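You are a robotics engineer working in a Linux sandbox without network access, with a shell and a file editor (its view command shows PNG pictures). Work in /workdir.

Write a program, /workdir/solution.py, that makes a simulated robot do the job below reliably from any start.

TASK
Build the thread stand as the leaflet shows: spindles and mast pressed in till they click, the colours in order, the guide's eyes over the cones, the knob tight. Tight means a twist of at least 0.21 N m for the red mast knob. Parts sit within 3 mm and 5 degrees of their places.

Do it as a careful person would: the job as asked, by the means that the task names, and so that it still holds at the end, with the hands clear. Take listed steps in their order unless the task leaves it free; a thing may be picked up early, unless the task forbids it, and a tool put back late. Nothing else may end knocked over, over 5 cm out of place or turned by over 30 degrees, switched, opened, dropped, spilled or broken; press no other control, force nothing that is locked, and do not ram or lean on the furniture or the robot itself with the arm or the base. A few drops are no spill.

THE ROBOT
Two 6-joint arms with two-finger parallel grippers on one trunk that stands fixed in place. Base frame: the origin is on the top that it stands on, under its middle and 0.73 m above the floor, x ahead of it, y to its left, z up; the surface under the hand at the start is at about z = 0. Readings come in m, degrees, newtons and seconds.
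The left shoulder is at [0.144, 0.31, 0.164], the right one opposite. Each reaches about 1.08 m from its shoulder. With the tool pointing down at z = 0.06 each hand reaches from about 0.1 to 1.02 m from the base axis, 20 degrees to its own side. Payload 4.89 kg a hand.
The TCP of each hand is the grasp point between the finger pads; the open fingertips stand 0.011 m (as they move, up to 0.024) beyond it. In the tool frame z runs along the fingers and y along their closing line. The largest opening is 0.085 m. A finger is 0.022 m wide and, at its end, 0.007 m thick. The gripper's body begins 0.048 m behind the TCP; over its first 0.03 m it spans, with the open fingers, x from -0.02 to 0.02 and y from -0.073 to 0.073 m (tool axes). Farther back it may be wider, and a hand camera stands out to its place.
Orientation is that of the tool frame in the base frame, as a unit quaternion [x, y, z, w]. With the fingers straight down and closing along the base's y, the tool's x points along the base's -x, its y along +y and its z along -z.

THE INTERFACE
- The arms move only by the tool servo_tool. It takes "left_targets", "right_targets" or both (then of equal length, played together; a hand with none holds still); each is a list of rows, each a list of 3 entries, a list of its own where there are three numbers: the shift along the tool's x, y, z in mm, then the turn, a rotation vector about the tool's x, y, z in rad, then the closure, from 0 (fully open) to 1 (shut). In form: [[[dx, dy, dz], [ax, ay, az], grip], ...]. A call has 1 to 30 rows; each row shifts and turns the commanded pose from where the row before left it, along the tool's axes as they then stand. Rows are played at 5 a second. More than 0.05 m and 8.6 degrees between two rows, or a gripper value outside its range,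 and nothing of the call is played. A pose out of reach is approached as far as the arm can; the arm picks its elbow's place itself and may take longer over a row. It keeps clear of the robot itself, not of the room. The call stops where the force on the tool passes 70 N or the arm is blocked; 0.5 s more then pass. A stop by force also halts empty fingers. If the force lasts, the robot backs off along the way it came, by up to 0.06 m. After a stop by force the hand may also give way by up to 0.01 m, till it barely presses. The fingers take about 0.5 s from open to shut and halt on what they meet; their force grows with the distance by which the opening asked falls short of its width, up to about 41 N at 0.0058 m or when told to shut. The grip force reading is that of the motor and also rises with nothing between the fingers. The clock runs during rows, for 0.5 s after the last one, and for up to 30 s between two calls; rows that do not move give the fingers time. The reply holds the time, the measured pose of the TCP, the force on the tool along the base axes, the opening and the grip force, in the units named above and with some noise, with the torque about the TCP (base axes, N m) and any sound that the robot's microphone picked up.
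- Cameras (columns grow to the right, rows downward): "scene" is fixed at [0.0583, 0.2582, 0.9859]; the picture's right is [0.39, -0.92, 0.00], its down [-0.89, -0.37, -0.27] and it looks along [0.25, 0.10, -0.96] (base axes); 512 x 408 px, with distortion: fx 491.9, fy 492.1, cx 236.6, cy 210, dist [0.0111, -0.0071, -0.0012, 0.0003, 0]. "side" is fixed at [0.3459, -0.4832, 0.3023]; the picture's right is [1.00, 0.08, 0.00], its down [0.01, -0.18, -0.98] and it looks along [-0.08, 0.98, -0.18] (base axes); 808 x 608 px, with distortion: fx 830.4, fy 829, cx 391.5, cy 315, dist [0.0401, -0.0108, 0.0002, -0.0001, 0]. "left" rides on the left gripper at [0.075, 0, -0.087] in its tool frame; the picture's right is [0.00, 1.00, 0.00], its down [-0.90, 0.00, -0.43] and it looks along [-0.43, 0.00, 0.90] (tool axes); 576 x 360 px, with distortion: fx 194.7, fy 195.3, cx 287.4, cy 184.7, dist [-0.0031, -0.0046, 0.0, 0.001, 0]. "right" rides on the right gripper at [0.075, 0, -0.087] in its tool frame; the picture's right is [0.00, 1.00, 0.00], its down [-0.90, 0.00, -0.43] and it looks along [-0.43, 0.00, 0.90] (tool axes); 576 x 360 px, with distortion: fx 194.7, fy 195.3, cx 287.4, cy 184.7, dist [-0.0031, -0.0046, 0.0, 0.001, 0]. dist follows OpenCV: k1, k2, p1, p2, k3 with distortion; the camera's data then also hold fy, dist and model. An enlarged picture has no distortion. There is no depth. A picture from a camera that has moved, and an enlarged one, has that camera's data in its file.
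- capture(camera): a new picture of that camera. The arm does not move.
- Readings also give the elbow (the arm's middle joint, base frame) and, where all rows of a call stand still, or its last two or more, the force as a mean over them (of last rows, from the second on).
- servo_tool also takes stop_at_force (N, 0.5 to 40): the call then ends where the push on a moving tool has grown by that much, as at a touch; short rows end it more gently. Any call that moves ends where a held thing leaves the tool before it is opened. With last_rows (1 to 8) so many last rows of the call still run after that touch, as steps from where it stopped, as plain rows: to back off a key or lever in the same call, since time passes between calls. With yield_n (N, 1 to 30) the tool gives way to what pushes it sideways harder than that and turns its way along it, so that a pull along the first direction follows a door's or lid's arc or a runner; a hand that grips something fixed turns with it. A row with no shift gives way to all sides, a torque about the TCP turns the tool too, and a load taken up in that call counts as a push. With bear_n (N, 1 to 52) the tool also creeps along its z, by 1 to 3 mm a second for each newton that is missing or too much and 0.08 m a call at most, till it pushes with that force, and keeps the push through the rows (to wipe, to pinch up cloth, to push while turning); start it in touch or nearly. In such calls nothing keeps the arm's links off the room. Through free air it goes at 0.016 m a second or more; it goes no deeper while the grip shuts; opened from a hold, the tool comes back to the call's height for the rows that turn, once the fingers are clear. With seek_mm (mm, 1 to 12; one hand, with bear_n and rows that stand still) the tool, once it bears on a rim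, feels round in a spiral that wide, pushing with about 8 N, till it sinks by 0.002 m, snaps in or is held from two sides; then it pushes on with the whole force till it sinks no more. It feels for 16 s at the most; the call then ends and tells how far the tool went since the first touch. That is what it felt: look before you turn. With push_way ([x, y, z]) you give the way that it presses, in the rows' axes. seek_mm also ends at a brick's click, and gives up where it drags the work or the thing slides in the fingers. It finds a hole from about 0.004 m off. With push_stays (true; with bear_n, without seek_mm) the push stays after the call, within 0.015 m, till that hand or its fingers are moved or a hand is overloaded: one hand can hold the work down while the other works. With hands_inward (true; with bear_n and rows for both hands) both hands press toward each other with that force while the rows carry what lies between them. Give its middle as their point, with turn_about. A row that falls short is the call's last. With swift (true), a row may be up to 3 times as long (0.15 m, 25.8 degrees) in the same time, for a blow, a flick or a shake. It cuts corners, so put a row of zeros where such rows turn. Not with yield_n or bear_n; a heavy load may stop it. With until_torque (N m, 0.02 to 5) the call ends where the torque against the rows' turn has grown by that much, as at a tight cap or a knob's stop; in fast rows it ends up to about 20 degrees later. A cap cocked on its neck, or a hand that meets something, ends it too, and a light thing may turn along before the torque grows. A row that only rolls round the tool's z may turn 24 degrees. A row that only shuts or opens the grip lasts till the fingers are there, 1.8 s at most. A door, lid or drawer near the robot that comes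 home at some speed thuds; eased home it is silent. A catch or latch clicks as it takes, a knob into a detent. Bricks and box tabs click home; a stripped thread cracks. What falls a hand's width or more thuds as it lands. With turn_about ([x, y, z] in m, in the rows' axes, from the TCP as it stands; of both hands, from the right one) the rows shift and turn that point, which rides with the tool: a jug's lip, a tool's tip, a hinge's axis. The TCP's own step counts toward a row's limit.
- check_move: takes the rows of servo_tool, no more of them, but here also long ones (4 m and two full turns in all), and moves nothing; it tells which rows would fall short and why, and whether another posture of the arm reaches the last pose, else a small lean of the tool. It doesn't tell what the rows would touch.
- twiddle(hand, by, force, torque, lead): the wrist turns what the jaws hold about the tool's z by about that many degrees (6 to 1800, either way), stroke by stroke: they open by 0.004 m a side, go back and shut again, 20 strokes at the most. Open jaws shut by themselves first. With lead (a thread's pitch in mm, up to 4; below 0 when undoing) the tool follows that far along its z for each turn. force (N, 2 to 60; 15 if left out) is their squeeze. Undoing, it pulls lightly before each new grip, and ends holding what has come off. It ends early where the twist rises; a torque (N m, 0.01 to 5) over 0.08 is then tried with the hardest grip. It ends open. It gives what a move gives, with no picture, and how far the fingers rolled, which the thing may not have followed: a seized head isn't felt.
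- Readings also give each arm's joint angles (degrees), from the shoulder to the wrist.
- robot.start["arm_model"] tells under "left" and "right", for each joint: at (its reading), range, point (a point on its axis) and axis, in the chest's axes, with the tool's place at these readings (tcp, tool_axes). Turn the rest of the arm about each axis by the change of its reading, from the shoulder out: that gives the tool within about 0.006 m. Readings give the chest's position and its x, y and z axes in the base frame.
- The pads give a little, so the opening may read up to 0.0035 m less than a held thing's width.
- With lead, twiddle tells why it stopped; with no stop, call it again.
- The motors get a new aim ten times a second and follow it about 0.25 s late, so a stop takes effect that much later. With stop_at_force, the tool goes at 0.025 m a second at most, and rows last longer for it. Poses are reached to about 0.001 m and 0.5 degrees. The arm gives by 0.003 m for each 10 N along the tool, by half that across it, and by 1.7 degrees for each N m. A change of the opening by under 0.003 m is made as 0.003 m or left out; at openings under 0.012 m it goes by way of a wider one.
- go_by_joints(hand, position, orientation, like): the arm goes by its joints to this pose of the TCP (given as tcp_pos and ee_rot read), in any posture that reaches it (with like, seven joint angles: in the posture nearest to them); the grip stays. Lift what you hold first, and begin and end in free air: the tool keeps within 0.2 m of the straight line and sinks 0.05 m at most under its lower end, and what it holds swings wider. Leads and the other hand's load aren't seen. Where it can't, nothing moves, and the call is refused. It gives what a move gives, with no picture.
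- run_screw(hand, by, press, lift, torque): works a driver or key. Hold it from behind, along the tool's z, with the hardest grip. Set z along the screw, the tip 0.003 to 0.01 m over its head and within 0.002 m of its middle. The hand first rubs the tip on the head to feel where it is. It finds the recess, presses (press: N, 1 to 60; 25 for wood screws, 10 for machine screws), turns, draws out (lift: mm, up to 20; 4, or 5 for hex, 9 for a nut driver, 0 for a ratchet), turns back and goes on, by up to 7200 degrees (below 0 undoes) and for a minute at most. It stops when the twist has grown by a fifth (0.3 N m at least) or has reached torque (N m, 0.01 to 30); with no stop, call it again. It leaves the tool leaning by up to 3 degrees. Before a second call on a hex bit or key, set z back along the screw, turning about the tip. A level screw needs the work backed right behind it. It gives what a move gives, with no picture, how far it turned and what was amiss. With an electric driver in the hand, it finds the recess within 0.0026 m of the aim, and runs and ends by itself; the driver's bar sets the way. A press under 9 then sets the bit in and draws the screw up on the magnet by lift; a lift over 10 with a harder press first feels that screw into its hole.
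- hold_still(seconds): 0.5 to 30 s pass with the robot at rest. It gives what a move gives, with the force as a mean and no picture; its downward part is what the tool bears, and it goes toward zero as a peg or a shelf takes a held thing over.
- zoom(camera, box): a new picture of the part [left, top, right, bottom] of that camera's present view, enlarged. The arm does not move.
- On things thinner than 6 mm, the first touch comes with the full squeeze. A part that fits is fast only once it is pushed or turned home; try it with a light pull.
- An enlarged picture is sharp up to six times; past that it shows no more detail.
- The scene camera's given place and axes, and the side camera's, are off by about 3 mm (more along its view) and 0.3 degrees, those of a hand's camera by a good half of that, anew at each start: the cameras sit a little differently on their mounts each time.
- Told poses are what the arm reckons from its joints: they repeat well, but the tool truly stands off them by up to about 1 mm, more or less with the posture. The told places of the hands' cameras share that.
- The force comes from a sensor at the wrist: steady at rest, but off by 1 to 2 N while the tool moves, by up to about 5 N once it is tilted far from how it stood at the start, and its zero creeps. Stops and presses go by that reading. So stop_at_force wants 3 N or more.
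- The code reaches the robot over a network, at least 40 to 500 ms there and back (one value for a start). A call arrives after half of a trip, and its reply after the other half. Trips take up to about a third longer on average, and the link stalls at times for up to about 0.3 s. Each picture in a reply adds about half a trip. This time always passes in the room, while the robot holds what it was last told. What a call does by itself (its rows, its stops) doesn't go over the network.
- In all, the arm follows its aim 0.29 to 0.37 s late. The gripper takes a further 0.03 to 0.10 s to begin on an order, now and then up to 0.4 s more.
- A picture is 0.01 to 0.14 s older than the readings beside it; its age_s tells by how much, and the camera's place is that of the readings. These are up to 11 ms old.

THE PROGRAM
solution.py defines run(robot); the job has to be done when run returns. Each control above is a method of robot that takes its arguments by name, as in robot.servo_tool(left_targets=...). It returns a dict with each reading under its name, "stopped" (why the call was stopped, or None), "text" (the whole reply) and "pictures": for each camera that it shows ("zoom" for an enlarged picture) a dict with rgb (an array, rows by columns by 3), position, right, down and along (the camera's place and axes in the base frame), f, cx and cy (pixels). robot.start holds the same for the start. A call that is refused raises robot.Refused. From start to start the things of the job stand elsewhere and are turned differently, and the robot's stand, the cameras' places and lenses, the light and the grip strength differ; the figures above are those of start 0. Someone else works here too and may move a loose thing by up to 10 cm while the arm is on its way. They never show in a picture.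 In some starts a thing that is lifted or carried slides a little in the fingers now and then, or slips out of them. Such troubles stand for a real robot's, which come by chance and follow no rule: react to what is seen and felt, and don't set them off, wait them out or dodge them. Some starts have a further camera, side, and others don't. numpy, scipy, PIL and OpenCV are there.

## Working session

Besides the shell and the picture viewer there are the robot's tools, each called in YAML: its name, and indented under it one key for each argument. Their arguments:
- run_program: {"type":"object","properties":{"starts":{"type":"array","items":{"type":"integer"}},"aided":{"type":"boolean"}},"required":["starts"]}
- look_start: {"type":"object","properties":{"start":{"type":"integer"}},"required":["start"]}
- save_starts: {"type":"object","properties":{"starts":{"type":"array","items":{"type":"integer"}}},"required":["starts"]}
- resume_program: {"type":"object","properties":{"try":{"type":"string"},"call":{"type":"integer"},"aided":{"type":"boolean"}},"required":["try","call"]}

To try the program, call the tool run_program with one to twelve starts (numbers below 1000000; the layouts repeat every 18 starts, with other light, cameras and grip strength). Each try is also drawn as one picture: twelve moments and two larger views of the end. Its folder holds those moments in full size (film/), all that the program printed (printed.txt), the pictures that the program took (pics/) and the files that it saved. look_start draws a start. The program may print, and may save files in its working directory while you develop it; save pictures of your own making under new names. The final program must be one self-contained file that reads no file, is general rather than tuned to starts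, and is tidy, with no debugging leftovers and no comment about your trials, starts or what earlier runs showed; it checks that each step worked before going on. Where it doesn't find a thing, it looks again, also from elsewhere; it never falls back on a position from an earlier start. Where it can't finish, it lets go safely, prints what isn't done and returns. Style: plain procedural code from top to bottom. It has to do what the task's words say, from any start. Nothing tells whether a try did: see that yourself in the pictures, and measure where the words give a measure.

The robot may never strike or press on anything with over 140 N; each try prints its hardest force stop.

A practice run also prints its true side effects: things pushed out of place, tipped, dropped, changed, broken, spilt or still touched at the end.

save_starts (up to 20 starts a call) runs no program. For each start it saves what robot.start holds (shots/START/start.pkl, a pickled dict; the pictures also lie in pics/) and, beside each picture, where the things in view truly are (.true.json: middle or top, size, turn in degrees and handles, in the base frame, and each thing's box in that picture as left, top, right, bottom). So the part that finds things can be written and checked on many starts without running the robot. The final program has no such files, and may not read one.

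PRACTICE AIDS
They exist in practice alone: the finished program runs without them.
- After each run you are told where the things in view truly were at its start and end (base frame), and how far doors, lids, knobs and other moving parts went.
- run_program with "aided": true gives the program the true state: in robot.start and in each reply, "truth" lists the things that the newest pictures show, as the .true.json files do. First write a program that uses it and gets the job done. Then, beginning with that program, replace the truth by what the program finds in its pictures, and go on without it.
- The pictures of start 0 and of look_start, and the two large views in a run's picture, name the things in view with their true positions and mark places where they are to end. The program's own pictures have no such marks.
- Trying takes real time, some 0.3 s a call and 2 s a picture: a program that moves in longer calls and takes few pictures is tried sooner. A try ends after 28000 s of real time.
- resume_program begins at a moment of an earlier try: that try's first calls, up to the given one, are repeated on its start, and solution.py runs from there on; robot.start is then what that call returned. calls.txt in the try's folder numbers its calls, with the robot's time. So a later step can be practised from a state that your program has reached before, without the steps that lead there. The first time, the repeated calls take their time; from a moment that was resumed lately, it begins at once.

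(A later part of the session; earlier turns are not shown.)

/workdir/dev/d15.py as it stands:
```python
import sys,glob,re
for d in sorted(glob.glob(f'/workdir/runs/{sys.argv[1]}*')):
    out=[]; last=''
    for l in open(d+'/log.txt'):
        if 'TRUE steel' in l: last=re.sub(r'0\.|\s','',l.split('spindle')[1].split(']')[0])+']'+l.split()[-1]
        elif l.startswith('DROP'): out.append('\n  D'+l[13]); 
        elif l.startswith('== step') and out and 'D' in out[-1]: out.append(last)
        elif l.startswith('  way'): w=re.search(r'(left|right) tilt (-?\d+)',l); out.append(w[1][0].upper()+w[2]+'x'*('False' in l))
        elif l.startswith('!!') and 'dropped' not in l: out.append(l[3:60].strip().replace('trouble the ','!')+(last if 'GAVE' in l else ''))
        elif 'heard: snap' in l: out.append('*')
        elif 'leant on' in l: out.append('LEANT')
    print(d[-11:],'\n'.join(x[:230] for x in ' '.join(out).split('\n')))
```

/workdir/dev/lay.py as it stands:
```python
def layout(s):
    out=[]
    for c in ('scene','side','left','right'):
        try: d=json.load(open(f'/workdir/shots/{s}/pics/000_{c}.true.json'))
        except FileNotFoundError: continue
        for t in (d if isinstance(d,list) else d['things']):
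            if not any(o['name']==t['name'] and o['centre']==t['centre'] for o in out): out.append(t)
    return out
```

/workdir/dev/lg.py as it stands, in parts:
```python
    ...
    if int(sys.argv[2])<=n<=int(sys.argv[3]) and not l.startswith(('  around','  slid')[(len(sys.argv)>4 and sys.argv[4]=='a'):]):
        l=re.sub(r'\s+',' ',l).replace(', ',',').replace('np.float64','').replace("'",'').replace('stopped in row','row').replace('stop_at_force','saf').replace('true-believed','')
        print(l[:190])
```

run_program:
  starts: [75,77,76]
  aided: true

```text
start 75: the program ran to its end; ended at 557 s after 371 calls; force stops 0; side effects: none; picture: runs/035_start75/film.png
truly, at the start (base frame, m): thread stand base middle [0.273, 0.35, 0.021], turned 76.0 degrees; black cone holder middle [0.164, 0.177, 0.018], turned 70.0 degrees; pink thread cone middle [0.442, 0.207, 0.054], turned -60.0 degrees; black cone holder middle [0.353, 0.183, 0.018], turned -99.0 degrees; cream thread cone middle [0.261, 0.151, 0.054], turned -134.0 degrees; black cone holder middle [0.468, 0.088, 0.018], turned -178.0 degrees; teal thread cone middle [0.052, 0.152, 0.054], turned 117.0 degrees; white thread guide middle [0.451, 0.391, 0.009], turned -95.0 degrees; steel spindle middle [0.255, 0.558, 0.055], turned -94.0 degrees; steel spindle middle [0.305, 0.555, 0.055], turned -94.0 degrees; steel spindle middle [0.354, 0.551, 0.055], turned -94.0 degrees; square mast middle [0.407, 0.547, 0.124], turned -94.0 degrees; red mast knob middle [0.407, 0.625, 0.01], turned 83.0 degrees; spindle block middle [0.33, 0.553, 0.017], turned -94.0 degrees; red drum middle [0.425, -0.05, 0.026], turned -90.0 degrees; blue tape roll middle [0.29, -0.05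, 0.024], turned -90.0 degrees
truly, at the end (base frame, m): thread stand base middle [0.273, 0.35, 0.021], turned 76.0 degrees; black cone holder middle [0.164, 0.177, 0.018], turned 70.0 degrees; pink thread cone middle [0.442, 0.207, 0.054], turned -60.0 degrees; black cone holder middle [0.353, 0.183, 0.018], turned -99.0 degrees; cream thread cone middle [0.261, 0.151, 0.054], turned -134.0 degrees; black cone holder middle [0.468, 0.088, 0.018], turned -178.0 degrees; teal thread cone middle [0.052, 0.152, 0.054], turned 117.0 degrees; white thread guide middle [0.451, 0.391, 0.009], turned -95.0 degrees; steel spindle middle [0.217, 0.635, 0.005], turned -165.0 degrees; steel spindle middle [0.313, 0.41, 0.061], turned 46.0 degrees; steel spindle middle [0.109, 0.324, 0.005], turned 99.0 degrees; square mast middle [0.407, 0.547, 0.124], turned -94.0 degrees; red mast knob middle [0.407, 0.625, 0.01], turned 83.0 degrees; spindle block middle [0.33, 0.552, 0.017], turned -94.0 degrees; thread stand leaflet middle [0.619, 0.306, 0.133], turned -89.0 degrees

start 77: the program ran to its end; ended at 1111 s after 826 calls; force stops 0; side effects: ts spindle1 was dropped, not set down; ts spindle3 was dropped, not set down; ts spindle2 was dropped, not set down; picture: runs/035_start77/film.png
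truly, at the start (base frame, m): thread stand base middle [0.267, 0.289, 0.021], turned 172.0 degrees; black cone holder middle [0.359, 0.035, 0.018], turned -85.0 degrees; pink thread cone middle [0.471, 0.024, 0.054], turned 143.0 degrees; black cone holder middle [0.095, 0.163, 0.018], turned -135.0 degrees; cream thread cone middle [0.289, 0.134, 0.054], turned 66.0 degrees; black cone holder middle [0.451, 0.12, 0.018], turned -142.0 degrees; teal thread cone middle [0.161, 0.018, 0.054], turned 138.0 degrees; white thread guide middle [0.453, 0.26, 0.009], turned -79.0 degrees; steel spindle middle [0.248, 0.49, 0.055], turned -117.0 degrees; steel spindle middle [0.293, 0.468, 0.055], turned -117.0 degrees; steel spindle middle [0.337, 0.446, 0.055], turned -117.0 degrees; square mast middle [0.385, 0.422, 0.124], turned -117.0 degrees; red mast knob middle [0.486, 0.489, 0.01], turned 174.0 degrees; spindle block middle [0.315, 0.457, 0.017], turned -117.0 degrees; thread stand leaflet middle [0.626, 0.245, 0.133], turned -91.0 degrees; red drum middle [0.425, -0.15, 0.026], turned -90.0 degrees
truly, at the end (base frame, m): thread stand base middle [0.267, 0.289, 0.021], turned 172.0 degrees; black cone holder middle [0.359, 0.035, 0.018], turned -85.0 degrees; pink thread cone middle [0.471, 0.024, 0.054], turned 143.0 degrees; black cone holder middle [0.095, 0.163, 0.018], turned -135.0 degrees; cream thread cone middle [0.289, 0.134, 0.054], turned 66.0 degrees; black cone holder middle [0.451, 0.12, 0.018], turned -142.0 degrees; teal thread cone middle [0.161, 0.018, 0.054], turned 138.0 degrees; white thread guide middle [0.453, 0.26, 0.009], turned -79.0 degrees; steel spindle middle [0.203, 0.322, 0.061], turned 32.0 degrees; steel spindle middle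 [0.344, 0.4, 0.005], turned -120.0 degrees; steel spindle middle [0.338, 0.304, 0.061], turned -19.0 degrees; square mast middle [0.385, 0.422, 0.124], turned -117.0 degrees; red mast knob middle [0.486, 0.489, 0.01], turned 174.0 degrees; spindle block middle [0.315, 0.457, 0.017], turned -117.0 degrees; thread stand leaflet middle [0.626, 0.245, 0.133], turned -91.0 degrees

start 76: the program ran to its end; ended at 977 s after 733 calls; force stops 0; side effects: none; picture: runs/035_start76/film.png
truly, at the start (base frame, m): thread stand base middle [0.305, 0.254, 0.021], turned -90.0 degrees; black cone holder middle [0.174, 0.047, 0.018], turned 161.0 degrees; pink thread cone middle [0.446, 0.091, 0.054], turned -19.0 degrees; black cone holder middle [0.415, -0.014, 0.018], turned 74.0 degrees; cream thread cone middle [0.354, 0.096, 0.054], turned -21.0 degrees; black cone holder middle [0.192, 0.207, 0.018], turned -10.0 degrees; teal thread cone middle [0.087, 0.131, 0.054], turned -149.0 degrees; white thread guide middle [0.44, 0.231, 0.009], turned -90.0 degrees; steel spindle middle [0.294, 0.436, 0.055], turned -85.0 degrees; steel spindle middle [0.344, 0.441, 0.055], turned -85.0 degrees; steel spindle middle [0.394, 0.445, 0.055], turned -85.0 degrees; square mast middle [0.446, 0.45, 0.124], turned -85.0 degrees; red mast knob middle [0.203, 0.294, 0.01], turned -3.0 degrees; spindle block middle [0.369, 0.443, 0.017], turned -85.0 degrees; red drum middle [0.425, -0.15, 0.026], turned -90.0 degrees; thread stand leaflet middle [0.61, 0.229, 0.133], turned -92.0 degrees
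truly, at the end (base frame, m): thread stand base middle [0.305, 0.254, 0.021], turned -90.0 degrees; black cone holder middle [0.174, 0.047, 0.018], turned 161.0 degrees; pink thread cone middle [0.446, 0.091, 0.054], turned -19.0 degrees; black cone holder middle [0.415, -0.014, 0.018], turned 74.0 degrees; cream thread cone middle [0.354, 0.096, 0.054], turned -21.0 degrees; black cone holder middle [0.167, 0.222, 0.018], turned -14.0 degrees; teal thread cone middle [0.087, 0.131, 0.054], turned -149.0 degrees; white thread guide middle [0.44, 0.231, 0.009], turned -90.0 degrees; steel spindle middle [0.281, 0.322, 0.061], turned -82.0 degrees; steel spindle middle [0.197, 0.237, 0.008], turned -19.0 degrees; steel spindle middle [0.28, 0.186, 0.061], turned -64.0 degrees; square mast middle [0.446, 0.45, 0.124], turned -85.0 degrees; red mast knob middle [0.203, 0.294, 0.01], turned -3.0 degrees; spindle block middle [0.369, 0.443, 0.017], turned -85.0 degrees; thread stand leaflet middle [0.61, 0.229, 0.133], turned -92.0 degrees
```

```bash
cd /workdir && python dev/d15.py 035
```

```text
035_start75 L15 L15 
  D3 [335,292,017]106 R65 R65 R45 !fingers did not close on the spindle 3 as the GAVE UP there is no way to move the spindle 3[109,324,005]90 L0 
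  D2 [308,556,171]4 L0 
  D2 [308,491,045]0 L0 
  D2 [312,458,045]0 L0 * L0 
  D1 [218,635,005]90 GAVE UP there is no way to move the spindle 1[218,635,005]90
035_start76 L15 L15 
  D3 [326,29,061]0 L0 
  D3 [286,204,061]2 L0 
  D3 [363,39,026]60 R115 R115 R45 * R15 
  D2 [296,301,061]1 R0 
  D2 GAVE UP the spindle 2 is nowhere to be seen[196,238,008]85 R15 
  D1 !holder 3 is not where it was R0 
  D1 [285,34,061]2 R0 
  D1 [285,34,061]2 R0 *
035_start77 L15 L15 
  D3 [326,368,015]103 L60 
  D3 [296,384,005]90 R90 R90 R65 R60 
  D3 [338,398,045]0 R15 * R15 
  D2 [271,332,061]2 R0 
  D2 [281,381,046]0 R0 
  D2 [284,382,014]102 R60 !spindle 2 is not between the fingers R65 R60 !spindle 2 is not between the fingers GAVE UP there is no way to move the spindle 2[344,399,005]90 R15 !spindle 1 is not between the fingers R15 
  D1 [222,399,045]0 R0 
  D1 [228,415,045]0 R15 
  D1 [231,428,045]1 R15 *
```

```bash
cd /workdir && for d in runs/035_start7[57]; do grep -B2 -A5 "'stop_at_force': 3}" $d/log.txt | grep -v "locate\|around" | sed "s/{'stop_at_force'//; s/stopped in row//; s/(left hand)//; s/(right hand)//" | awk -v d=$d 'BEGIN{p=0} {if(!p){print d; p=1}; print}' | cut -c1-130; done | head -120
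```

```text
runs/035_start75
    #83 t176 r n11 : 5} [326.3, 292.4, 47.8] F [0.7, -0.2, -0.9] w28.3 
    #84 t178 r n8 : 3} [326.5, 292.3, 41.3] F [0.2, -0.2, 1.1] w28.3 
    #85 t179 r n1  [326.4, 292.2, 43.0] F [0.7, -0.1, -1.0] w28.3 
    #86 t180 r n1  [326.4, 292.2, 43.2] F [1.1, 0.0, -0.7] w9.9 
      TRUE steel spindle [0.335, 0.292, 0.057] -44.0 106
    #87 t182 r n5  [326.3, 292.3, 82.6] F [0.3, -0.1, -2.2] w9.9 
    #88 t184 l n4  [137.3, 129.4, 500.4] F [0.2, -0.4, -0.1] w29.7 
--
    #104 t208 r n11 : 5} [137.2, 261.0, 29.7] F [-0.1, -0.2, -0.8] w27.6 
    #105 t210 r n1  [136.9, 260.3, 29.6] F [0.1, -0.1, -0.8] w28.1 
    #106 t212 r n7 : 3} [137.0, 260.3, 24.9] F [-0.3, -0.3, 0.0] w28.1 [' 7 : FORCE']
    #107 t213 r n1  [136.7, 260.4, 26.7] F [-0.2, 0.3, -0.7] w28.1 
    #108 t214 r n1  [136.7, 260.4, 26.7] F [-0.2, 0.0, -0.7] w0.0 
    #109 t215 r n1  [136.7, 260.4, 26.7] F [0.0, -0.2, -0.4] w28.1 
    #110 t216 r n3  [173.7, 269.9, 65.0] F [-0.1, -0.2, -0.8] w28.1 
!! trouble the fingers did not close on the spindle 3 as they should
runs/035_start77
    #78 t156 l n11 : 5} [335.4, 341.8, 49.9] F [0.1, 0.1, -0.1] w29.6 
    #79 t157 l n1  [335.2, 341.7, 49.8] F [0.0, 0.2, -0.2] w29.6 
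    #80 t160 l n8 : 3} [334.7, 342.7, 42.6] F [-0.2, 0.1, -0.1] w29.6 
    #81 t161 l n1  [334.8, 342.6, 44.3] F [-0.4, 0.2, -0.3] w29.6 
    #82 t162 l n1  [334.8, 342.6, 44.3] F [-0.3, 0.3, -0.8] w9.9 
      TRUE steel spindle [0.325, 0.368, 0.055] -4.0 103
    #83 t164 l n4  [334.9, 342.8, 84.3] F [0.1, 0.1, -0.7] w9.9 
      TRUE steel spindle [0.334, 0.339, 0.18] 167.0 176
--
    #171 t311 r n1  [297.3, 387.6, 83.6] F [0.2, 0.4, 0.0] w27.5 
    #172 t314 r n11 : 5} [297.3, 387.4, 29.5] F [-0.4, 0.4, 0.6] w27.5 
    #173 t316 r n8 : 3} [297.6, 387.5, 23.7] F [0.1, 0.0, 0.9] w27.5 [' 8 : FORCE']
    #174 t317 r n1  [297.5, 387.3, 25.8] F [0.0, 0.6, 0.7] w27.5 
      TRUE steel spindle [0.299, 0.387, 0.005] -131.0 90
    #175 t318 r n1  [297.5, 387.1, 25.7] F [0.8, 0.5, 0.7] w9.5 
      TRUE steel spindle [0.298, 0.387, 0.046] -131.0 90
    #176 t320 r n4  [297.3, 387.0, 66.3] F [0.4, 0.3, -0.3] w9.5 
--
    #193 t349 r n11 : 5} [200.7, 140.1, 31.2] F [0.8, -0.3, 0.5] w27.5 
    #194 t350 r n1  [200.7, 140.1, 31.4] F [0.9, -0.3, 0.5] w27.5 
    #195 t352 r n7 : 3} [200.4, 140.1, 26.3] F [1.5, -0.7, 1.8] w27.5 [' 7 : FORCE']
    #196 t353 r n1  [200.6, 140.1, 27.9] F [1.7, -0.2, 0.9] w27.5 
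      TRUE steel spindle [0.205, 0.146, 0.005] 141.0 90
    #197 t355 r n1  [200.7, 140.1, 27.9] F [1.8, -0.5, 0.7] w9.9 
      TRUE steel spindle [0.205, 0.146, 0.045] 141.0 90
    #198 t356 r n4  [200.4, 140.0, 67.7] F [0.7, -0.6, -0.3] w9.9 
--
    #215 t383 r n11 : 5} [253.0, 7.5, 32.1] F [0.4, 0.3, 1.0] w27.5 
    #216 t384 r n1  [253.0, 7.5, 32.1] F [0.5, 0.2, 0.9] w27.5 
    #217 t386 r n8 : 3} [253.0, 7.8, 26.0] F [0.8, 0.7, 1.2] w27.5 [' 8 : FORCE']
    #218 t387 r n1  [253.2, 7.7, 28.0] F [0.3, 0.3, 0.6] w27.5 
    #219 t388 r n1  [253.3, 7.8, 28.0] F [0.5, 0.3, 0.5] w9.9 
      TRUE steel spindle [0.24, 0.04, 0.045] -158.0 90
    #220 t390 r n5  [252.9, 7.7, 67.5] F [0.2, 0.3, -0.2] w9.9 
      TRUE steel spindle [0.335, 0.401, 0.173] -34.0 3
--
    #429 t650 r n1  [277.5, 337.8, 100.9] F [1.2, 0.5, -0.2] w27.5 
    #430 t653 r n11 : 5} [279.5, 353.4, 48.9] F [1.7, 0.3, 0.1] w27.5 
    #431 t655 r n7 : 3} [279.5, 353.3, 42.4] F [1.7, -0.2, 0.2] w27.5 
    #432 t656 r n1  [279.4, 353.4, 44.4] F [1.3, 0.1, -0.1] w27.5 
    #433 t658 r n1  [279.4, 353.4, 44.4] F [1.5, 0.2, 0.1] w9.5 
    #434 t659 r n5  [279.6, 353.2, 79.8] F [1.4, 0.6, -0.1] w0.0 [' 5 : the held thing left the tool']
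!! trouble the spindle 2 is not between the fingers
--
    #478 t720 r n11 : 5} [282.5, 377.5, 42.5] F [1.3, -0.1, 0.1] w27.9 
    #479 t722 r n7 : 3} [282.9, 377.7, 35.1] F [1.4, 0.3, -0.5] w27.9 
    #480 t723 r n1  [282.9, 377.9, 37.0] F [1.3, -0.1, -0.2] w27.9 
    #481 t724 r n1  [282.9, 377.9, 36.9] F [0.9, 0.0, -0.2] w9.5 
      TRUE steel spindle [0.284, 0.38, 0.054] -26.0 102
    #482 t725 r n4  [282.7, 377.6, 76.7] F [1.3, 0.0, -1.0] w9.5 
    #484 t730 r n18  [242.4, 34.4, 61.2] F [1.6, 0.5, -0.7] w9.5 
--
    #497 t742 r n1  [262.9, -16.4, 77.8] F [1.6, 0.5, 0.4] w27.5 
    #498 t745 r n11 : 5} [252.6, 9.1, 31.6] F [1.0, 0.7, 0.2] w27.5 
    #499 t747 r n8 : 3} [252.8, 9.1, 25.7] F [1.3, -0.3, 0.1] w27.5 [' 8 : FORCE']
    #500 t748 r n1  [252.7, 9.2, 29.0] F [0.8, -0.6, -0.2] w27.5 
    #501 t750 r n1  [252.7, 9.2, 29.0] F [0.6, -0.9, 0.1] w9.5 
    #502 t751 r n5  [252.4, 9.1, 68.9] F [1.7, 0.0, -1.0] w9.5 
      TRUE steel spindle [0.344, 0.399, 0.005] -121.0 90
    #504 t758 r n30  [281.5, 280.6, 218.6] F [1.2, 0.6, 0.4] w0.0 ['heard: thud, thud', ' 29 : the held thing left the tool']
```

```bash
cd /workdir && awk '/#80 /,/GAVE/' runs/035_start75/log.txt | head -75 | cut -c1-170
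```

```text
  locate #80 spindle 3 a1.29 s1.00 (291.7,292.8,30.5) y89.6 l107.0 d[-0.1, -0.2, -0.4, 0.0, -0.0, 0.2]
    #81 t172 r n3  [362.6, 292.4, 87.6] F [0.3, 0.1, -0.7] w28.3 
  locate #82 spindle 3 a1.34 s1.00 (291.3,292.8,30.3) y89.5 l107.0 d[-0.5, 0.0, -0.3, -0.0, -0.0, -0.1]
    #83 t176 r n11 {'stop_at_force': 5} [326.3, 292.4, 47.8] F [0.7, -0.2, -0.9] w28.3 
    #84 t178 r n8 {'stop_at_force': 3} [326.5, 292.3, 41.3] F [0.2, -0.2, 1.1] w28.3 
    #85 t179 r n1  [326.4, 292.2, 43.0] F [0.7, -0.1, -1.0] w28.3 
    #86 t180 r n1  [326.4, 292.2, 43.2] F [1.1, 0.0, -0.7] w9.9 
      TRUE steel spindle [0.335, 0.292, 0.057] -44.0 106
    #87 t182 r n5  [326.3, 292.3, 82.6] F [0.3, -0.1, -2.2] w9.9 
    #88 t184 l n4  [137.3, 129.4, 500.4] F [0.2, -0.4, -0.1] w29.7 
      TRUE steel spindle [0.099, 0.251, 0.04] -75.0 90
    #90 t188 r n15  [85.7, 241.0, 61.6] F [1.1, -0.3, -1.0] w9.9 
  around cream cone 0.00 0.00 0.0
  around teal cone 0.71 0.26 1.1
  around holder 3 0.93 0.78 0.4
      TRUE steel spindle [0.101, 0.25, 0.01] -75.0 89
    #92 t189 r n2  [87.4, 240.2, 30.6] F [0.4, 0.2, -0.6] w9.9 
      TRUE steel spindle [0.101, 0.25, 0.007] -76.0 89
    #93 t191 r n4 {'stop_at_force': 4} [87.3, 240.4, 28.3] F [0.7, 0.5, 0.2] w9.9 ['stopped in row 4 (right hand): FORCE']
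  lowered to 1.2
    #94 t192 r n1  [87.5, 240.5, 29.4] F [0.4, 0.7, 2.6] w28.1 
    #95 t194 r n4  [117.5, 233.1, 85.6] F [0.9, 0.4, -0.9] w28.1 
  locate #96 spindle 3 a0.61 s1.00 (56.7,239.0,5.0) y106.3 l90.0 d[0.4, 1.5, -0.0, 0.0, -0.0, 0.3]
  way spindle 3 right tilt 45 [True, True, True, True]
    #98 t202 r n30  [232.1, 289.4, 128.4] F [0.0, 0.0, -0.4] w27.6 
  around base 1.00 0.05 0.5
  around cream cone 0.94 0.84 0.5
  around holder 1 0.00 0.00 0.0
  around holder 3 0.87 1.00 0.4
  around spindle 3 1.29 1.00 1.6
  locate #100 spindle 3 a0.73 s1.00 (57.3,239.4,4.9) y104.9 l90.0 d[0.6, 0.4, -0.1, -0.0, 0.0, -1.4]
    #101 t204 r n5  [174.6, 270.1, 67.7] F [0.3, 0.1, -0.4] w28.1 
  locate #102 spindle 3 a0.74 s1.00 (56.6,239.0,4.8) y104.9 l90.0 d[-0.7, -0.4, -0.1, -0.0, 0.0, -0.0]
    #103 t206 r n1  [173.8, 270.6, 67.9] F [0.8, 0.2, -0.6] w28.1 
      TRUE steel spindle [0.109, 0.324, 0.005] 99.0 90
    #104 t208 r n11 {'stop_at_force': 5} [137.2, 261.0, 29.7] F [-0.1, -0.2, -0.8] w27.6 
    #105 t210 r n1  [136.9, 260.3, 29.6] F [0.1, -0.1, -0.8] w28.1 
    #106 t212 r n7 {'stop_at_force': 3} [137.0, 260.3, 24.9] F [-0.3, -0.3, 0.0] w28.1 ['stopped in row 7 (right hand): FORCE']
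    #107 t213 r n1  [136.7, 260.4, 26.7] F [-0.2, 0.3, -0.7] w28.1 
    #108 t214 r n1  [136.7, 260.4, 26.7] F [-0.2, 0.0, -0.7] w0.0 
    #109 t215 r n1  [136.7, 260.4, 26.7] F [0.0, -0.2, -0.4] w28.1 
    #110 t216 r n3  [173.7, 269.9, 65.0] F [-0.1, -0.2, -0.8] w28.1 
!! trouble the fingers did not close on the spindle 3 as they should
    #112 t219 l n6  [137.3, 129.6, 640.0] F [-0.1, 0.0, 0.0] w29.7 
    #113 t222 r n13  [56.7, 238.7, 240.4] F [0.3, -0.9, 0.1] w28.1 
    #115 t227 r n15  [56.4, 238.7, 239.6] F [0.5, 0.0, 0.0] w28.1 
  locate #117 base a0.95 s1.00 (272.9,350.6,-0.1) y76.0 l0.1 d[0.1, 0.3, -0.1, 0.0, -0.1, 0.0]
  locate #118 spindle 3 a0.05 s0.81 (280.2,278.8,15.9) y76.0 l0.1 d[-0.0, 0.1, -0.0, 0.0, 0.0, 0.0]
    #119 t230 l n4  [137.3, 129.7, 640.1] F [0.1, -0.2, 0.1] w29.7 
    #120 t233 r n14  [56.5, 238.6, 239.3] F [0.0, -0.1, 0.1] w28.1 
    #122 t244 r n7  [72.5, 262.5, 206.6] F [0.6, -0.9, -0.3] w28.1 
  around teal cone 0.94 0.26 1.3
  around holder 3 0.91 0.93 0.7
    #125 t251 r n30  [177.6, 261.4, 191.5] F [0.7, -0.3, -0.3] w28.1 
    #126 t254 r n12  [229.8, 257.6, 169.9] F [1.4, -0.5, -1.0] w28.1 
  around base 0.93 0.62 0.9
  around cream cone 0.00 0.00 0.0
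  around holder 1 0.00 0.00 0.0
  around holder 3 0.94 0.51 0.5
    #129 t258 r n11  [109.8, 188.4, 169.8] F [1.4, -1.1, -1.1] w28.1 
  around cream cone 0.91 0.45 1.0
  around teal cone 0.00 0.00 1.4
  around holder 3 1.00 0.12 1.2
  fallen spindle 3 0.65 [109.0, 326.0, 5.0] l90 -> 0.79 [109.0, 324.0, 5.0] l90
== step spindle 3
!! GAVE UP there is no way to move the spindle 3
```

```bash
cd /workdir && cat dev/sn.py | head -40; python dev/sn.py 035_start75 96 100 102; cat src/67_watching.py
```

```text
exec(open('/workdir/dev/off.py').read())
def snaps(run):
    out=[]
    with open(glob.glob(f'/workdir/runs/{run}*/snaps.pkl')[0],'rb') as f:
        while True:
            try: out.append(dict(pickle.load(f),dir=f.name[:-9]))
            except EOFError: return out
def restore(s):
    """sets the globals as they were and gives the view"""
    THINGS.clear(); THINGS.update({k:dict(v) for k,v in s['things'].items()}); ROOM.update(s['room']); MOUNTS.update(s['mounts'])
    STATE.update(held={k:dict(v) for k,v in s['held'].items()},opening=dict(s['opening']),arm=s['arm'],reading=s['reading'])
    SHAPES.update(posts=fixed_posts(), plate=at(bar(196, 60, 80, 110), -23)); SHAPES["robot"] = join(SHAPES["posts"], SHAPES["plate"])
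    v=dict(s['view']); k=sum(l.split()[-1] in('capture','zoom') and int(l.split()[0])<=s['n'] for l in open(s['dir']+'calls.txt')); fs=sorted((f for f in glob.glob(s['dir']+'pics/*.png') if '/000_' not in f),key=lambda f:int(f.split('/')[-1].split('_')[0]))[k-1:]
    m=make_view(v['name'],load(fs[0])); v.update(image=m['image'],gx=m['gx'],gy=m['gy'],mask=cv2.imdecode(v['mask'],0)); return v
OFF=1
def picture(s,T=None,k=1.0):
    v=restore(s); n=s['name']
    return overlay(v,[(assembly(n),s['T'] if T is None else T)],k,solids_around(*family(n)),f"#{s['n']} {s['what']} {n}")
if sys.argv[0].endswith('sn.py'):
    S=snaps(sys.argv[1]); want=list(map(int,sys.argv[2:])); ims=[picture(s) for s in S if s['n'] in want and s['what']!='slid']
    sheet(ims,min(3,len(ims)),560)


# ---------------------------------------------------------------- keeping track of the things

STANDING, STEADY = (4, 4, 0.5, 0.1, 0.1, 3), (2.5, 2.5, 0.5, 0.1, 0.1, 0.5)


def best_fit(name, starts, view, spread, **options):
    """The best fit of a thing, with what sits on it, from several first guesses: agreement, share in sight, pose."""
    s, around = assembly(name), solids_around(*family(name))
    lobes = (0, 15, -15) if name == "knob" else (0,)
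    fits = [fit(s, T @ spin(yaw), [view], spread, others=around, **options) for T in starts for yaw in lobes]
    share, sights, T = max(((*agreement(s, T, [view], around), T) for T in fits), key=lambda f: f[0] * f[1] ** 0.2)
    faint = kind_of(name) == "spindle" and lies(T)      # it mirrors what it lies on
    return share * (1.4 if faint else 1), sights, T


def sighting(hand, name, T, spread):
    """Fits a thing that should be near T to an enlarged picture: agreement, share in sight, pose."""
    view = take_close(hand, corners_of(moved(assembly(name), T)))
    share, sights, found = best_fit(name, [T], view, spread)
    snap("locate", name, view, T, found, share, sights)  #D
    return share, sights, found


def clarity(name):
    """How well a thing can agree with a picture: parts that sit on it have some play, and shade one another."""
    return 0.8 if name == "base" and len(family(name)) > 6 else 1.0


def locate(hand, name, T, spread=STANDING, least=0.5):
    """The pose of a thing that should be near T; None if a close look does not show it there."""
    share, sights, found = sighting(hand, name, T, spread)
    return found if share > least * clarity(name) and sights > 0.15 else None


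def confirm(hand, name):
    """Makes sure of a thing's pose, as far as it is in sight, before the hand works on it."""
    T = levelled(THINGS[name]["T"]) if name in ("base", "rack") else THINGS[name]["T"]
    share, sights, found = sighting(hand, name, T, STEADY if name == "base" else STANDING)
    if sights > 0.25 and share < 0.5 * clarity(name):
        lose(name)
        raise Trouble(f"the {name} is not where it was")
    if sights > 0.25 or (sights > 0.1 and share > 0.75):
        note(name, found, THINGS[name]["on"])


def look_around(hand):
    """Makes sure that the loose things near a hand are still where they were."""
    view = take(hand)
    for name in standing():
        T = THINGS[name]["T"]
        near = np.linalg.norm((T - tool_pose(hand))[:2, 3]) < 0.2
        if near and THINGS[name]["on"] is None and kind_of(name) != "leaflet":
            share, sights, found = best_fit(name, [T], view, STANDING, reaches=(3, 2, 1.2))
            log("  around", name, f"{share:.2f} {sights:.2f} {distance(T, found) / MM:.1f}")  #D
            if sights > 0.4 and (share < 0.55 or distance(T, found) > 2.5 * MM):
                confirm(hand, name)


def table_spots(near):
    """Points all over the table's working part, nearest first."""
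    spots = [np.array([x, y, 0]) for x in (0.18, 0.42) for y in np.arange(ROOM["wall"] - 0.13, -0.3, -0.24)]
    return sorted(spots, key=lambda spot: np.linalg.norm(spot - near))


def near_sight(view, T):
    return in_sight(view, T[None, :3, 3])[0] and distance(T, view["camera"]) < 0.5


def find_seated(name, view, seats):
    """Notes a thing if it is in one of the seats that this view holds."""
    for seat in seats:
        aslant = np.linalg.norm((view["camera"] - seat_pose(seat))[:2, 3]) > 0.04      # from above, a hole looks like a rod
        if THINGS[name]["lost"] and not sitter(seat) and aslant and near_sight(view, seat_pose(seat)):
            confirm(view["name"], seat["on"])
            if locate(view["name"], name, seat_pose(seat), SEATED, 0.7) is not None:
                note(name, seat_pose(seat), seat["on"])


def find_standing(name, views):
    """Notes a thing if it stands on the table near the last view; else returns a place farther off that may be it."""
    hints = []
    for certainty, T in candidates(name, make_chart(views + [take("scene")]))[:4]:
        T = spun_like(T, THINGS[name]["T"], 180) if name == "rack" else T
        log("  place", name, round(certainty, 2), show(T))  #D
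        if near_sight(views[-1], T):
            found = locate(views[-1]["name"], name, T, least=0.7)
            if found is not None:
                note(name, found)
                return []
        elif certainty > 0.15:
            hints.append(T[:3, 3])
    return hints[:1]


def find_fallen(name, views, spot):
    """Notes a part if it has fallen near a spot: the likeliest places are looked at closely from three sides."""
    s, tried = shape_of(name), []
    for certainty, T in fallen_candidates(name, views, spot, 0.2):
        middle, close, eyes = apply(T, middle_of(s)), [], []
        if certainty < 0.45 or len(tried) > 2 or any(np.linalg.norm(middle - place) < 0.035 for place in tried):
            continue
        tried.append(middle)
        while len(close) < 3 and look_at(middle, 0.16 + middle[2], eyes):
            look_around(STATE["busy"])
            close.append(take_close(STATE["busy"], apply(T, corners_of(s)), 0.04))
        found = fallen_candidates(name, close, middle, 0.035) if len(close) > 1 else []
        log_fallen(name, certainty, T, found, views, close, spot)  #D
        if found and found[0][0] > 0.6:
            return note(name, found[0][1])


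def shows_hole(view, T):
    """Whether the upper face of the knob at T has a dark hole in its middle, as its underside has."""
    face = apply(T, np.array([(x, y, 20) for x, y in product(range(-7, 8), repeat=2)]) * MM)
    red = sample(view["image"], project(view, face)[0][:, None])[:, 0, 0]
    return np.percentile(red, 5) < 0.55 * np.median(red)


def check_side(name):
    """A knob or a guide looks much the same upside down: a near view tells whether it is its underside that shows."""
    T, g = THINGS[name]["T"], GRIPS[name]
    view = take_close(look_at(T[:3, 3], 0.17, []) or STATE["busy"], corners_of(placed_shape(name)))
    over = T @ pose(Z * g["top"] * MM, turn(Y, np.pi) @ turn(X, (g["rests"][-1] - 180) * DEG))
    for _ in range(3):
        share, _, over = best_fit(name, [over], view, (4, 4, 0.2, 0.5, 0.5, 5))
    if shows_hole(view, T) if name == "knob" else share > max(0.72, best_fit(name, [T], view, STANDING)[0]):
        note(name, over)


def find_again(name, seats, rounds):
    """Looks for a thing in these seats and all around: from where the hand is, then at spot after spot."""
    last = THINGS[name]["T"][:3, 3] * [1, 1, 0]
    spots, visited = [last] + table_spots(last), []
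    while spots and len(visited) < rounds and THINGS[name]["lost"]:
        spot, views, eyes, hints = spots.pop(0), [], [], []
        visited.append(spot)
        while THINGS[name]["lost"] and len(eyes) < 3 and (not views and spot is last or look_at(spot, 0.24, eyes)):
            views.append(take(STATE["busy"]))
            find_seated(name, views[-1], seats)
            if THINGS[name]["lost"] and kind_of(name) not in RODS:
                hints = find_standing(name, views[-3:])
        if THINGS[name]["lost"] and kind_of(name) in GRIPS and len(views) > 1:
            find_fallen(name, views, spot)
        spots = [hint for hint in hints if np.linalg.norm(visited - hint, axis=1).min() > 0.05] + spots
    if name in {"knob", "guide"} & set(standing()) and not THINGS[name]["on"] and lean_of(THINGS[name]["T"]) < 10 * DEG:
        check_side(name)


def find_lost(seats):
    """Finds what is lost from view; seats tells for a part where it may have come to sit."""
    for name in [name for name, thing in THINGS.items() if thing["lost"] and thing["on"] is None]:
        needed = name not in BYSTANDERS and (name != "rack" or "mast" not in family("base"))
        find_again(name, seats.get(name, []) + rack_seats(name), 12 if needed else 1)
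        if THINGS[name]["lost"] and needed:
            raise Trouble(f"the {name} is nowhere to be seen")
        if THINGS[name]["lost"]:
            del THINGS[name]


def survey(start):
    """Looks all around from where the hands start, finds how the cameras sit, and finds the things."""
    views = [mask_arms(make_view(name, start["pictures"][name])) for name in (*HANDS, "scene")]
    find_wall(views)
    for hand in HANDS:
        T = shifted(tool_pose(hand), Z * max(0.34 - tool_pose(hand)[2, 3], 0))
        slide(hand, T, 0.03)
        for roll in (115, -115, 0):
            with suppress(Trouble):
                travel(hand, T @ spin(roll))
                views.append(take(hand))
    find_things([view for view in views if view["name"] in HANDS], 0.12)
    marks = [name for name in THINGS if kind_of(name) != "leaflet"]
    calibrate([shape_of(name) for name in marks], [THINGS[name]["T"] for name in marks], views, 1, (7, 5, 3.5, 2.5, 1.5))
    find_things(views, 0.17)
    find_wall(views)
    ROOM["back"] = max([THINGS[name]["T"][0, 3] + 0.205 for name in THINGS if "leaflet" in name], default=ROOM["back"])
    for name in ON_TABLE:
        if name not in THINGS and name not in BYSTANDERS:
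            THINGS[name] = dict(T=pose((0.3, ROOM["wall"] - 0.35, 0)), on=None, lost=True)
    find_lost({})
    fill_rack([view for view in views if view["name"] in HANDS] + [take(STATE["busy"])])
    corners = np.vstack([corners_of(placed_shape(name)) for name in standing(BYSTANDERS)])
    ROOM["area"] = cv2.convexHull(corners[:, :2].astype(np.float32))


def calibrate_closely(hand):
    """Finds more exactly how a hand's camera sits, from three near views of the base."""
    eyes, views = [], []
    while len(views) < 3 and look_at(THINGS["base"]["T"][:3, 3], 0.18, eyes, [hand]):
        confirm(hand, "base")
        views.append(take_close(hand, corners_of(placed_shape("base"))))
        views[-1]["hiders"] += solids_around(*family("base"))
    if len(views) > 1:
        note("base", calibrate([assembly("base")], [THINGS["base"]["T"]], views, 0.5, (3, 2, 1.2, 0.8, 0.6))[0])
    log("mount", hand, len(views), np.round(twist_between(np.eye(4), MOUNTS[hand]) / np.repeat([MM, DEG], 3), 2))  #D
    STATE["calibrated"].add(hand)
```

```bash
cd /workdir && grep -n "def sheet" -A12 dev/off.py dev/tools.py | grep -i "imwrite\|save"; ls -t v | head -3
```

```text
dev/tools.py-28-    Image.fromarray(W).save(out)
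a.png
b.png
17.2.png
```

View /workdir/v/a.png

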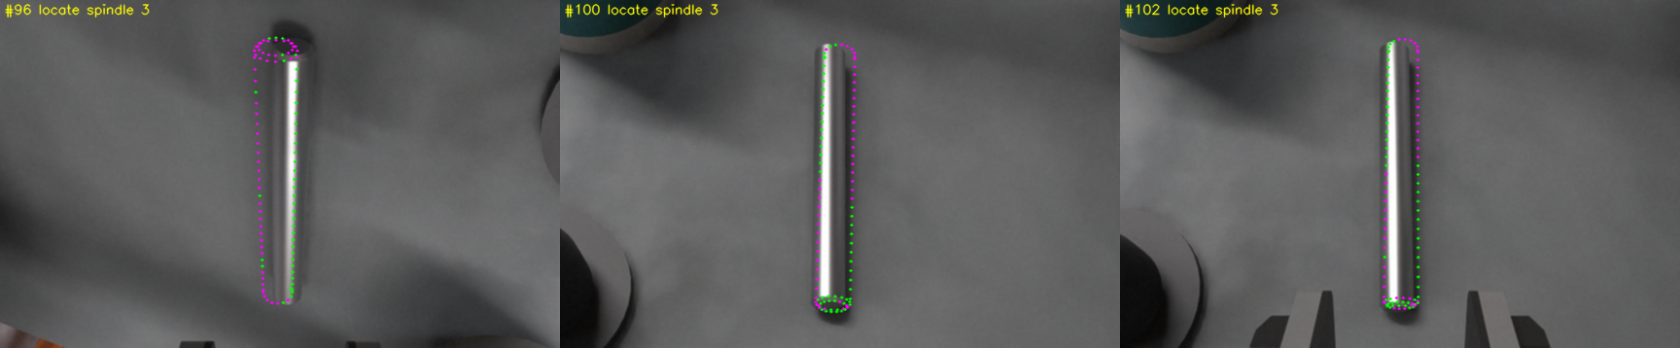

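```bash
cd /workdir && cat dev/why.py; sed -n 1,110p src/50_paths.py
```

```text
exec(open('/workdir/dev/fake.py').read())
def parts(scene,q):
    centres, radii, link = body_balls(scene["hand"], q, scene["opening"], scene["load"])
    heights, hand = centres[..., 2] - radii, link >= 7
    wide = radii + np.select([link == 8, link == 7], [0.002, 0.026], 0.014)
    g=(block_gaps(centres, scene["blocks"]) - radii); b=(block_gaps(centres[:, link >= 2], SHAPES["posts"]["blocks"]) - wide[link >= 2])
    r={f'things/{link[g.min(0).argmin()]}':g.min(),'table':(heights * np.where(radii < 0.007, 4, 1)).min(),f'body/{link[link>=2][b.min(0).argmin()]}':b.min(),
       'upper':ball_gaps(centres[:, link >= 5], wide[link >= 5], centres[:, link <= 1], radii[link <= 1]).min(),'fore':ball_gaps(centres[:, hand], wide[hand], centres[:, link == 3], radii[link == 3]).min()}
    k=min(r,key=r.get); return r[k],k
def table(name,T,rise):
    for h in HANDS:
        sc=setting(h,[name],alone=True,opening=open_for(name),load=None); o=[]
        for tilt in TILTS:
            best=(-9,'ik')
            for yaw in ((90,270) if name=='guide' else range(0,360,GRIPS[kind_of(name)]['same'])):
                A=T@grip_of(name,yaw,tilt); p=straight(h,backed(name,A),A,shifted(A,Z*rise),step=.025)
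                if p is not None: best=max(best,parts(sc,p))
            o.append(f'{tilt}:{best[0]*1e3:.0f} {best[1]}')
        _print('  ',h,' | '.join(o))
_bring=bring
def bring(name,seat):
    if name==WHO:
        _print('pick',show(THINGS[name]['T'])); table(name,THINGS[name]['T'],LIFT); _print('put',show(seat_pose(seat))); table(name,seat_pose(seat),seat['depth']+HOVER); raise SystemExit
    return _bring(name,seat)
if sys.argv[0].endswith('why.py'):
    WHO=sys.argv[2]; st=setup(int(sys.argv[1])); ROOM['cameras'].clear(); run(Fake(st))


# ---------------------------------------------------------------- clearance and paths

RANDOM = np.random.default_rng(0)


def cruise():
    """Hands and loads travel above this height: over everything low, and over the mast while its place is unknown."""
    return 0.125 if "mast" in standing() or hand_with("mast") else 0.26


def load_of(hand):
    load = STATE["held"].get(hand)
    return load and (kind_of(load["name"]), load["grip"])


def setting(hand, skip=(), alone=False, **changes):
    """Everything that a clearance check needs; alone leaves out the other arm."""
    o = other(hand)
    centres, radii, _ = body_balls(o, joints(o), STATE["opening"][o], load_of(o))
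    room = [(pose(Y * (ROOM["wall"] + 0.997)), np.array([3, 1, 3.0]), False),
            (pose(X * (ROOM["back"] + 1)), np.array([1, 3, 3.0]), False)]
    room += [(pose(p), np.full(3, 0.06), True) for p in ROOM["cameras"]] + SHAPES["plate"]["blocks"]
    return dict(dict(hand=hand, opening=STATE["opening"][hand], load=load_of(hand), blocks=room + blocks_around(*skip),
                     neighbour=None if alone else (centres, radii), lowest=-1), **changes)


def clearance(scene, q):
    """For each row of joint angles, the least room to spare around the arm, its gripper and its load."""
    centres, radii, link = body_balls(scene["hand"], q, scene["opening"], scene["load"])
    heights, hand = centres[..., 2] - radii, link >= 7
    wide = radii + np.select([link == 8, link == 7], [0.002, 0.026], 0.014)     # the robot keeps this far from itself
    berth = np.where((link >= 1) & (link <= 5), STATE["berth"], 0)              # extra room once an arm has touched
    rooms = [(block_gaps(centres, scene["blocks"]) - radii - berth).min(1),
             (heights * np.where(radii < 0.007, 4, 1)).min(1),                  # fingertips may come near the table
             np.where(heights[:, hand].min(1) < scene["lowest"], -1, 1),
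             (block_gaps(centres[:, link >= 2], SHAPES["posts"]["blocks"]) - wide[link >= 2]).min(1),
             ball_gaps(centres[:, link >= 5], wide[link >= 5], centres[:, link <= 1], radii[link <= 1]),
             ball_gaps(centres[:, hand], wide[hand], centres[:, link == 3], radii[link == 3])]
    if scene["neighbour"] is not None:
        rooms.append(ball_gaps(centres, wide, *scene["neighbour"]))
    return np.min(rooms, 0)


def lowest_point(scene, q):
    centres, radii, link = body_balls(scene["hand"], q, scene["opening"], scene["load"])
    return (centres[..., 2] - radii)[:, link >= 7].min()


def straight(hand, *poses, step=0.012):
    """Joint angles along straight lines through tool poses; None if a piece is out of reach."""
    path = [solve_joints(hand, poses[0])]
    for A, B in zip(poses, poses[1:]):
        n = 1 + int(max(distance(A, B) / step, angle_between(A, B) * 0.15 / step))
        path += [solve_joints(hand, between(A, B, (i + 1) / n)) for i in range(n)]
    if any(q is None for q in path) or np.abs(np.diff(path, axis=0)).max(initial=0) > 25 * DEG:
        return None


def sweep(q0, q1):
    """Joint angles from q0 to q1 in steps of about a centimetre at the hand."""
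    n = 1 + int(np.linalg.norm((q1 - q0) * [0.7, 0.7, 0.6, 0.4, 0.4, 0.12]) / 0.014)
    return np.linspace(q0, q1, n + 1)


def is_clear(scene, path, margin):
    return all(clearance(scene, piece).min() >= margin for piece in (path[len(path) // 8::6], path) if len(piece))


def way_out(scene, q, margin):
    """A short way from q up to cruising height and this much room; it never comes nearer to things than it starts."""
    hand, room, T = scene["hand"], clearance(scene, q)[0], forward(scene["hand"], q)[0][0]

    def lack(room_there, q_there):
        return max(margin - room_there, 0) + 0.06 * max(cruise() - lowest_point(scene, q_there), 0)

    best = lack(room, q), room, np.array([q])
    outward = unit((T[:3, 3] - STATE["arm"][hand]["foot"]) * [1, 1, 0])
    for far in (0.02, 0.04, 0.07, 0.1, 0.13, 0.17):
        for way in (Z, -T[:3, 2], unit(Z + outward), outward, unit(Z - Y), unit(Z - X), unit(Z - outward)):
            path = straight(hand, T, shifted(T, far * way)) if best[0] > 0 else None
            rooms = clearance(scene, path) if path is not None else [-1]
            if min(rooms) >= min(room, 0.006) - MM and lack(rooms[-1], path[-1]) < max(best[0] - MM, 1e-6):
                best = lack(rooms[-1], path[-1]), rooms[-1], path
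    return best[1:]


def search_path(scene, q0, q1, margin):
    """Grows a tree from each end till the two meet, then cuts the corners."""
    limits = safe_limits(scene["hand"])
    low = np.maximum(np.minimum(q0, q1) - 0.7, limits[:, 0])
    high = np.minimum(np.maximum(q0, q1) + 0.7, limits[:, 1])
    trees = [[[q0]], [[q1]]]
    for attempt in range(300):
        goal, branches = RANDOM.uniform(low, high), [None, None]
        for side in (attempt % 2, 1 - attempt % 2):
            branch = min(trees[side], key=lambda b: np.linalg.norm((b[-1] - goal) * [1, 1, 1, 0.6, 0.6, 0.2]))
            steps = sweep(branch[-1], goal)[::2]
            blocked = np.flatnonzero(clearance(scene, steps) < margin)
            if len(blocked) and blocked[0] < 4:
                break
            goal = steps[blocked[0] - 2] if len(blocked) else goal
            branches[side] = branch + [goal]
            trees[side].append(branches[side])
        if None not in branches and np.allclose(branches[0][-1], branches[1][-1]):
            corners = branches[0] + branches[1][-2::-1]
            path = np.vstack([sweep(a, b) for a, b in zip(corners, corners[1:])])
            for _ in range(25):
```

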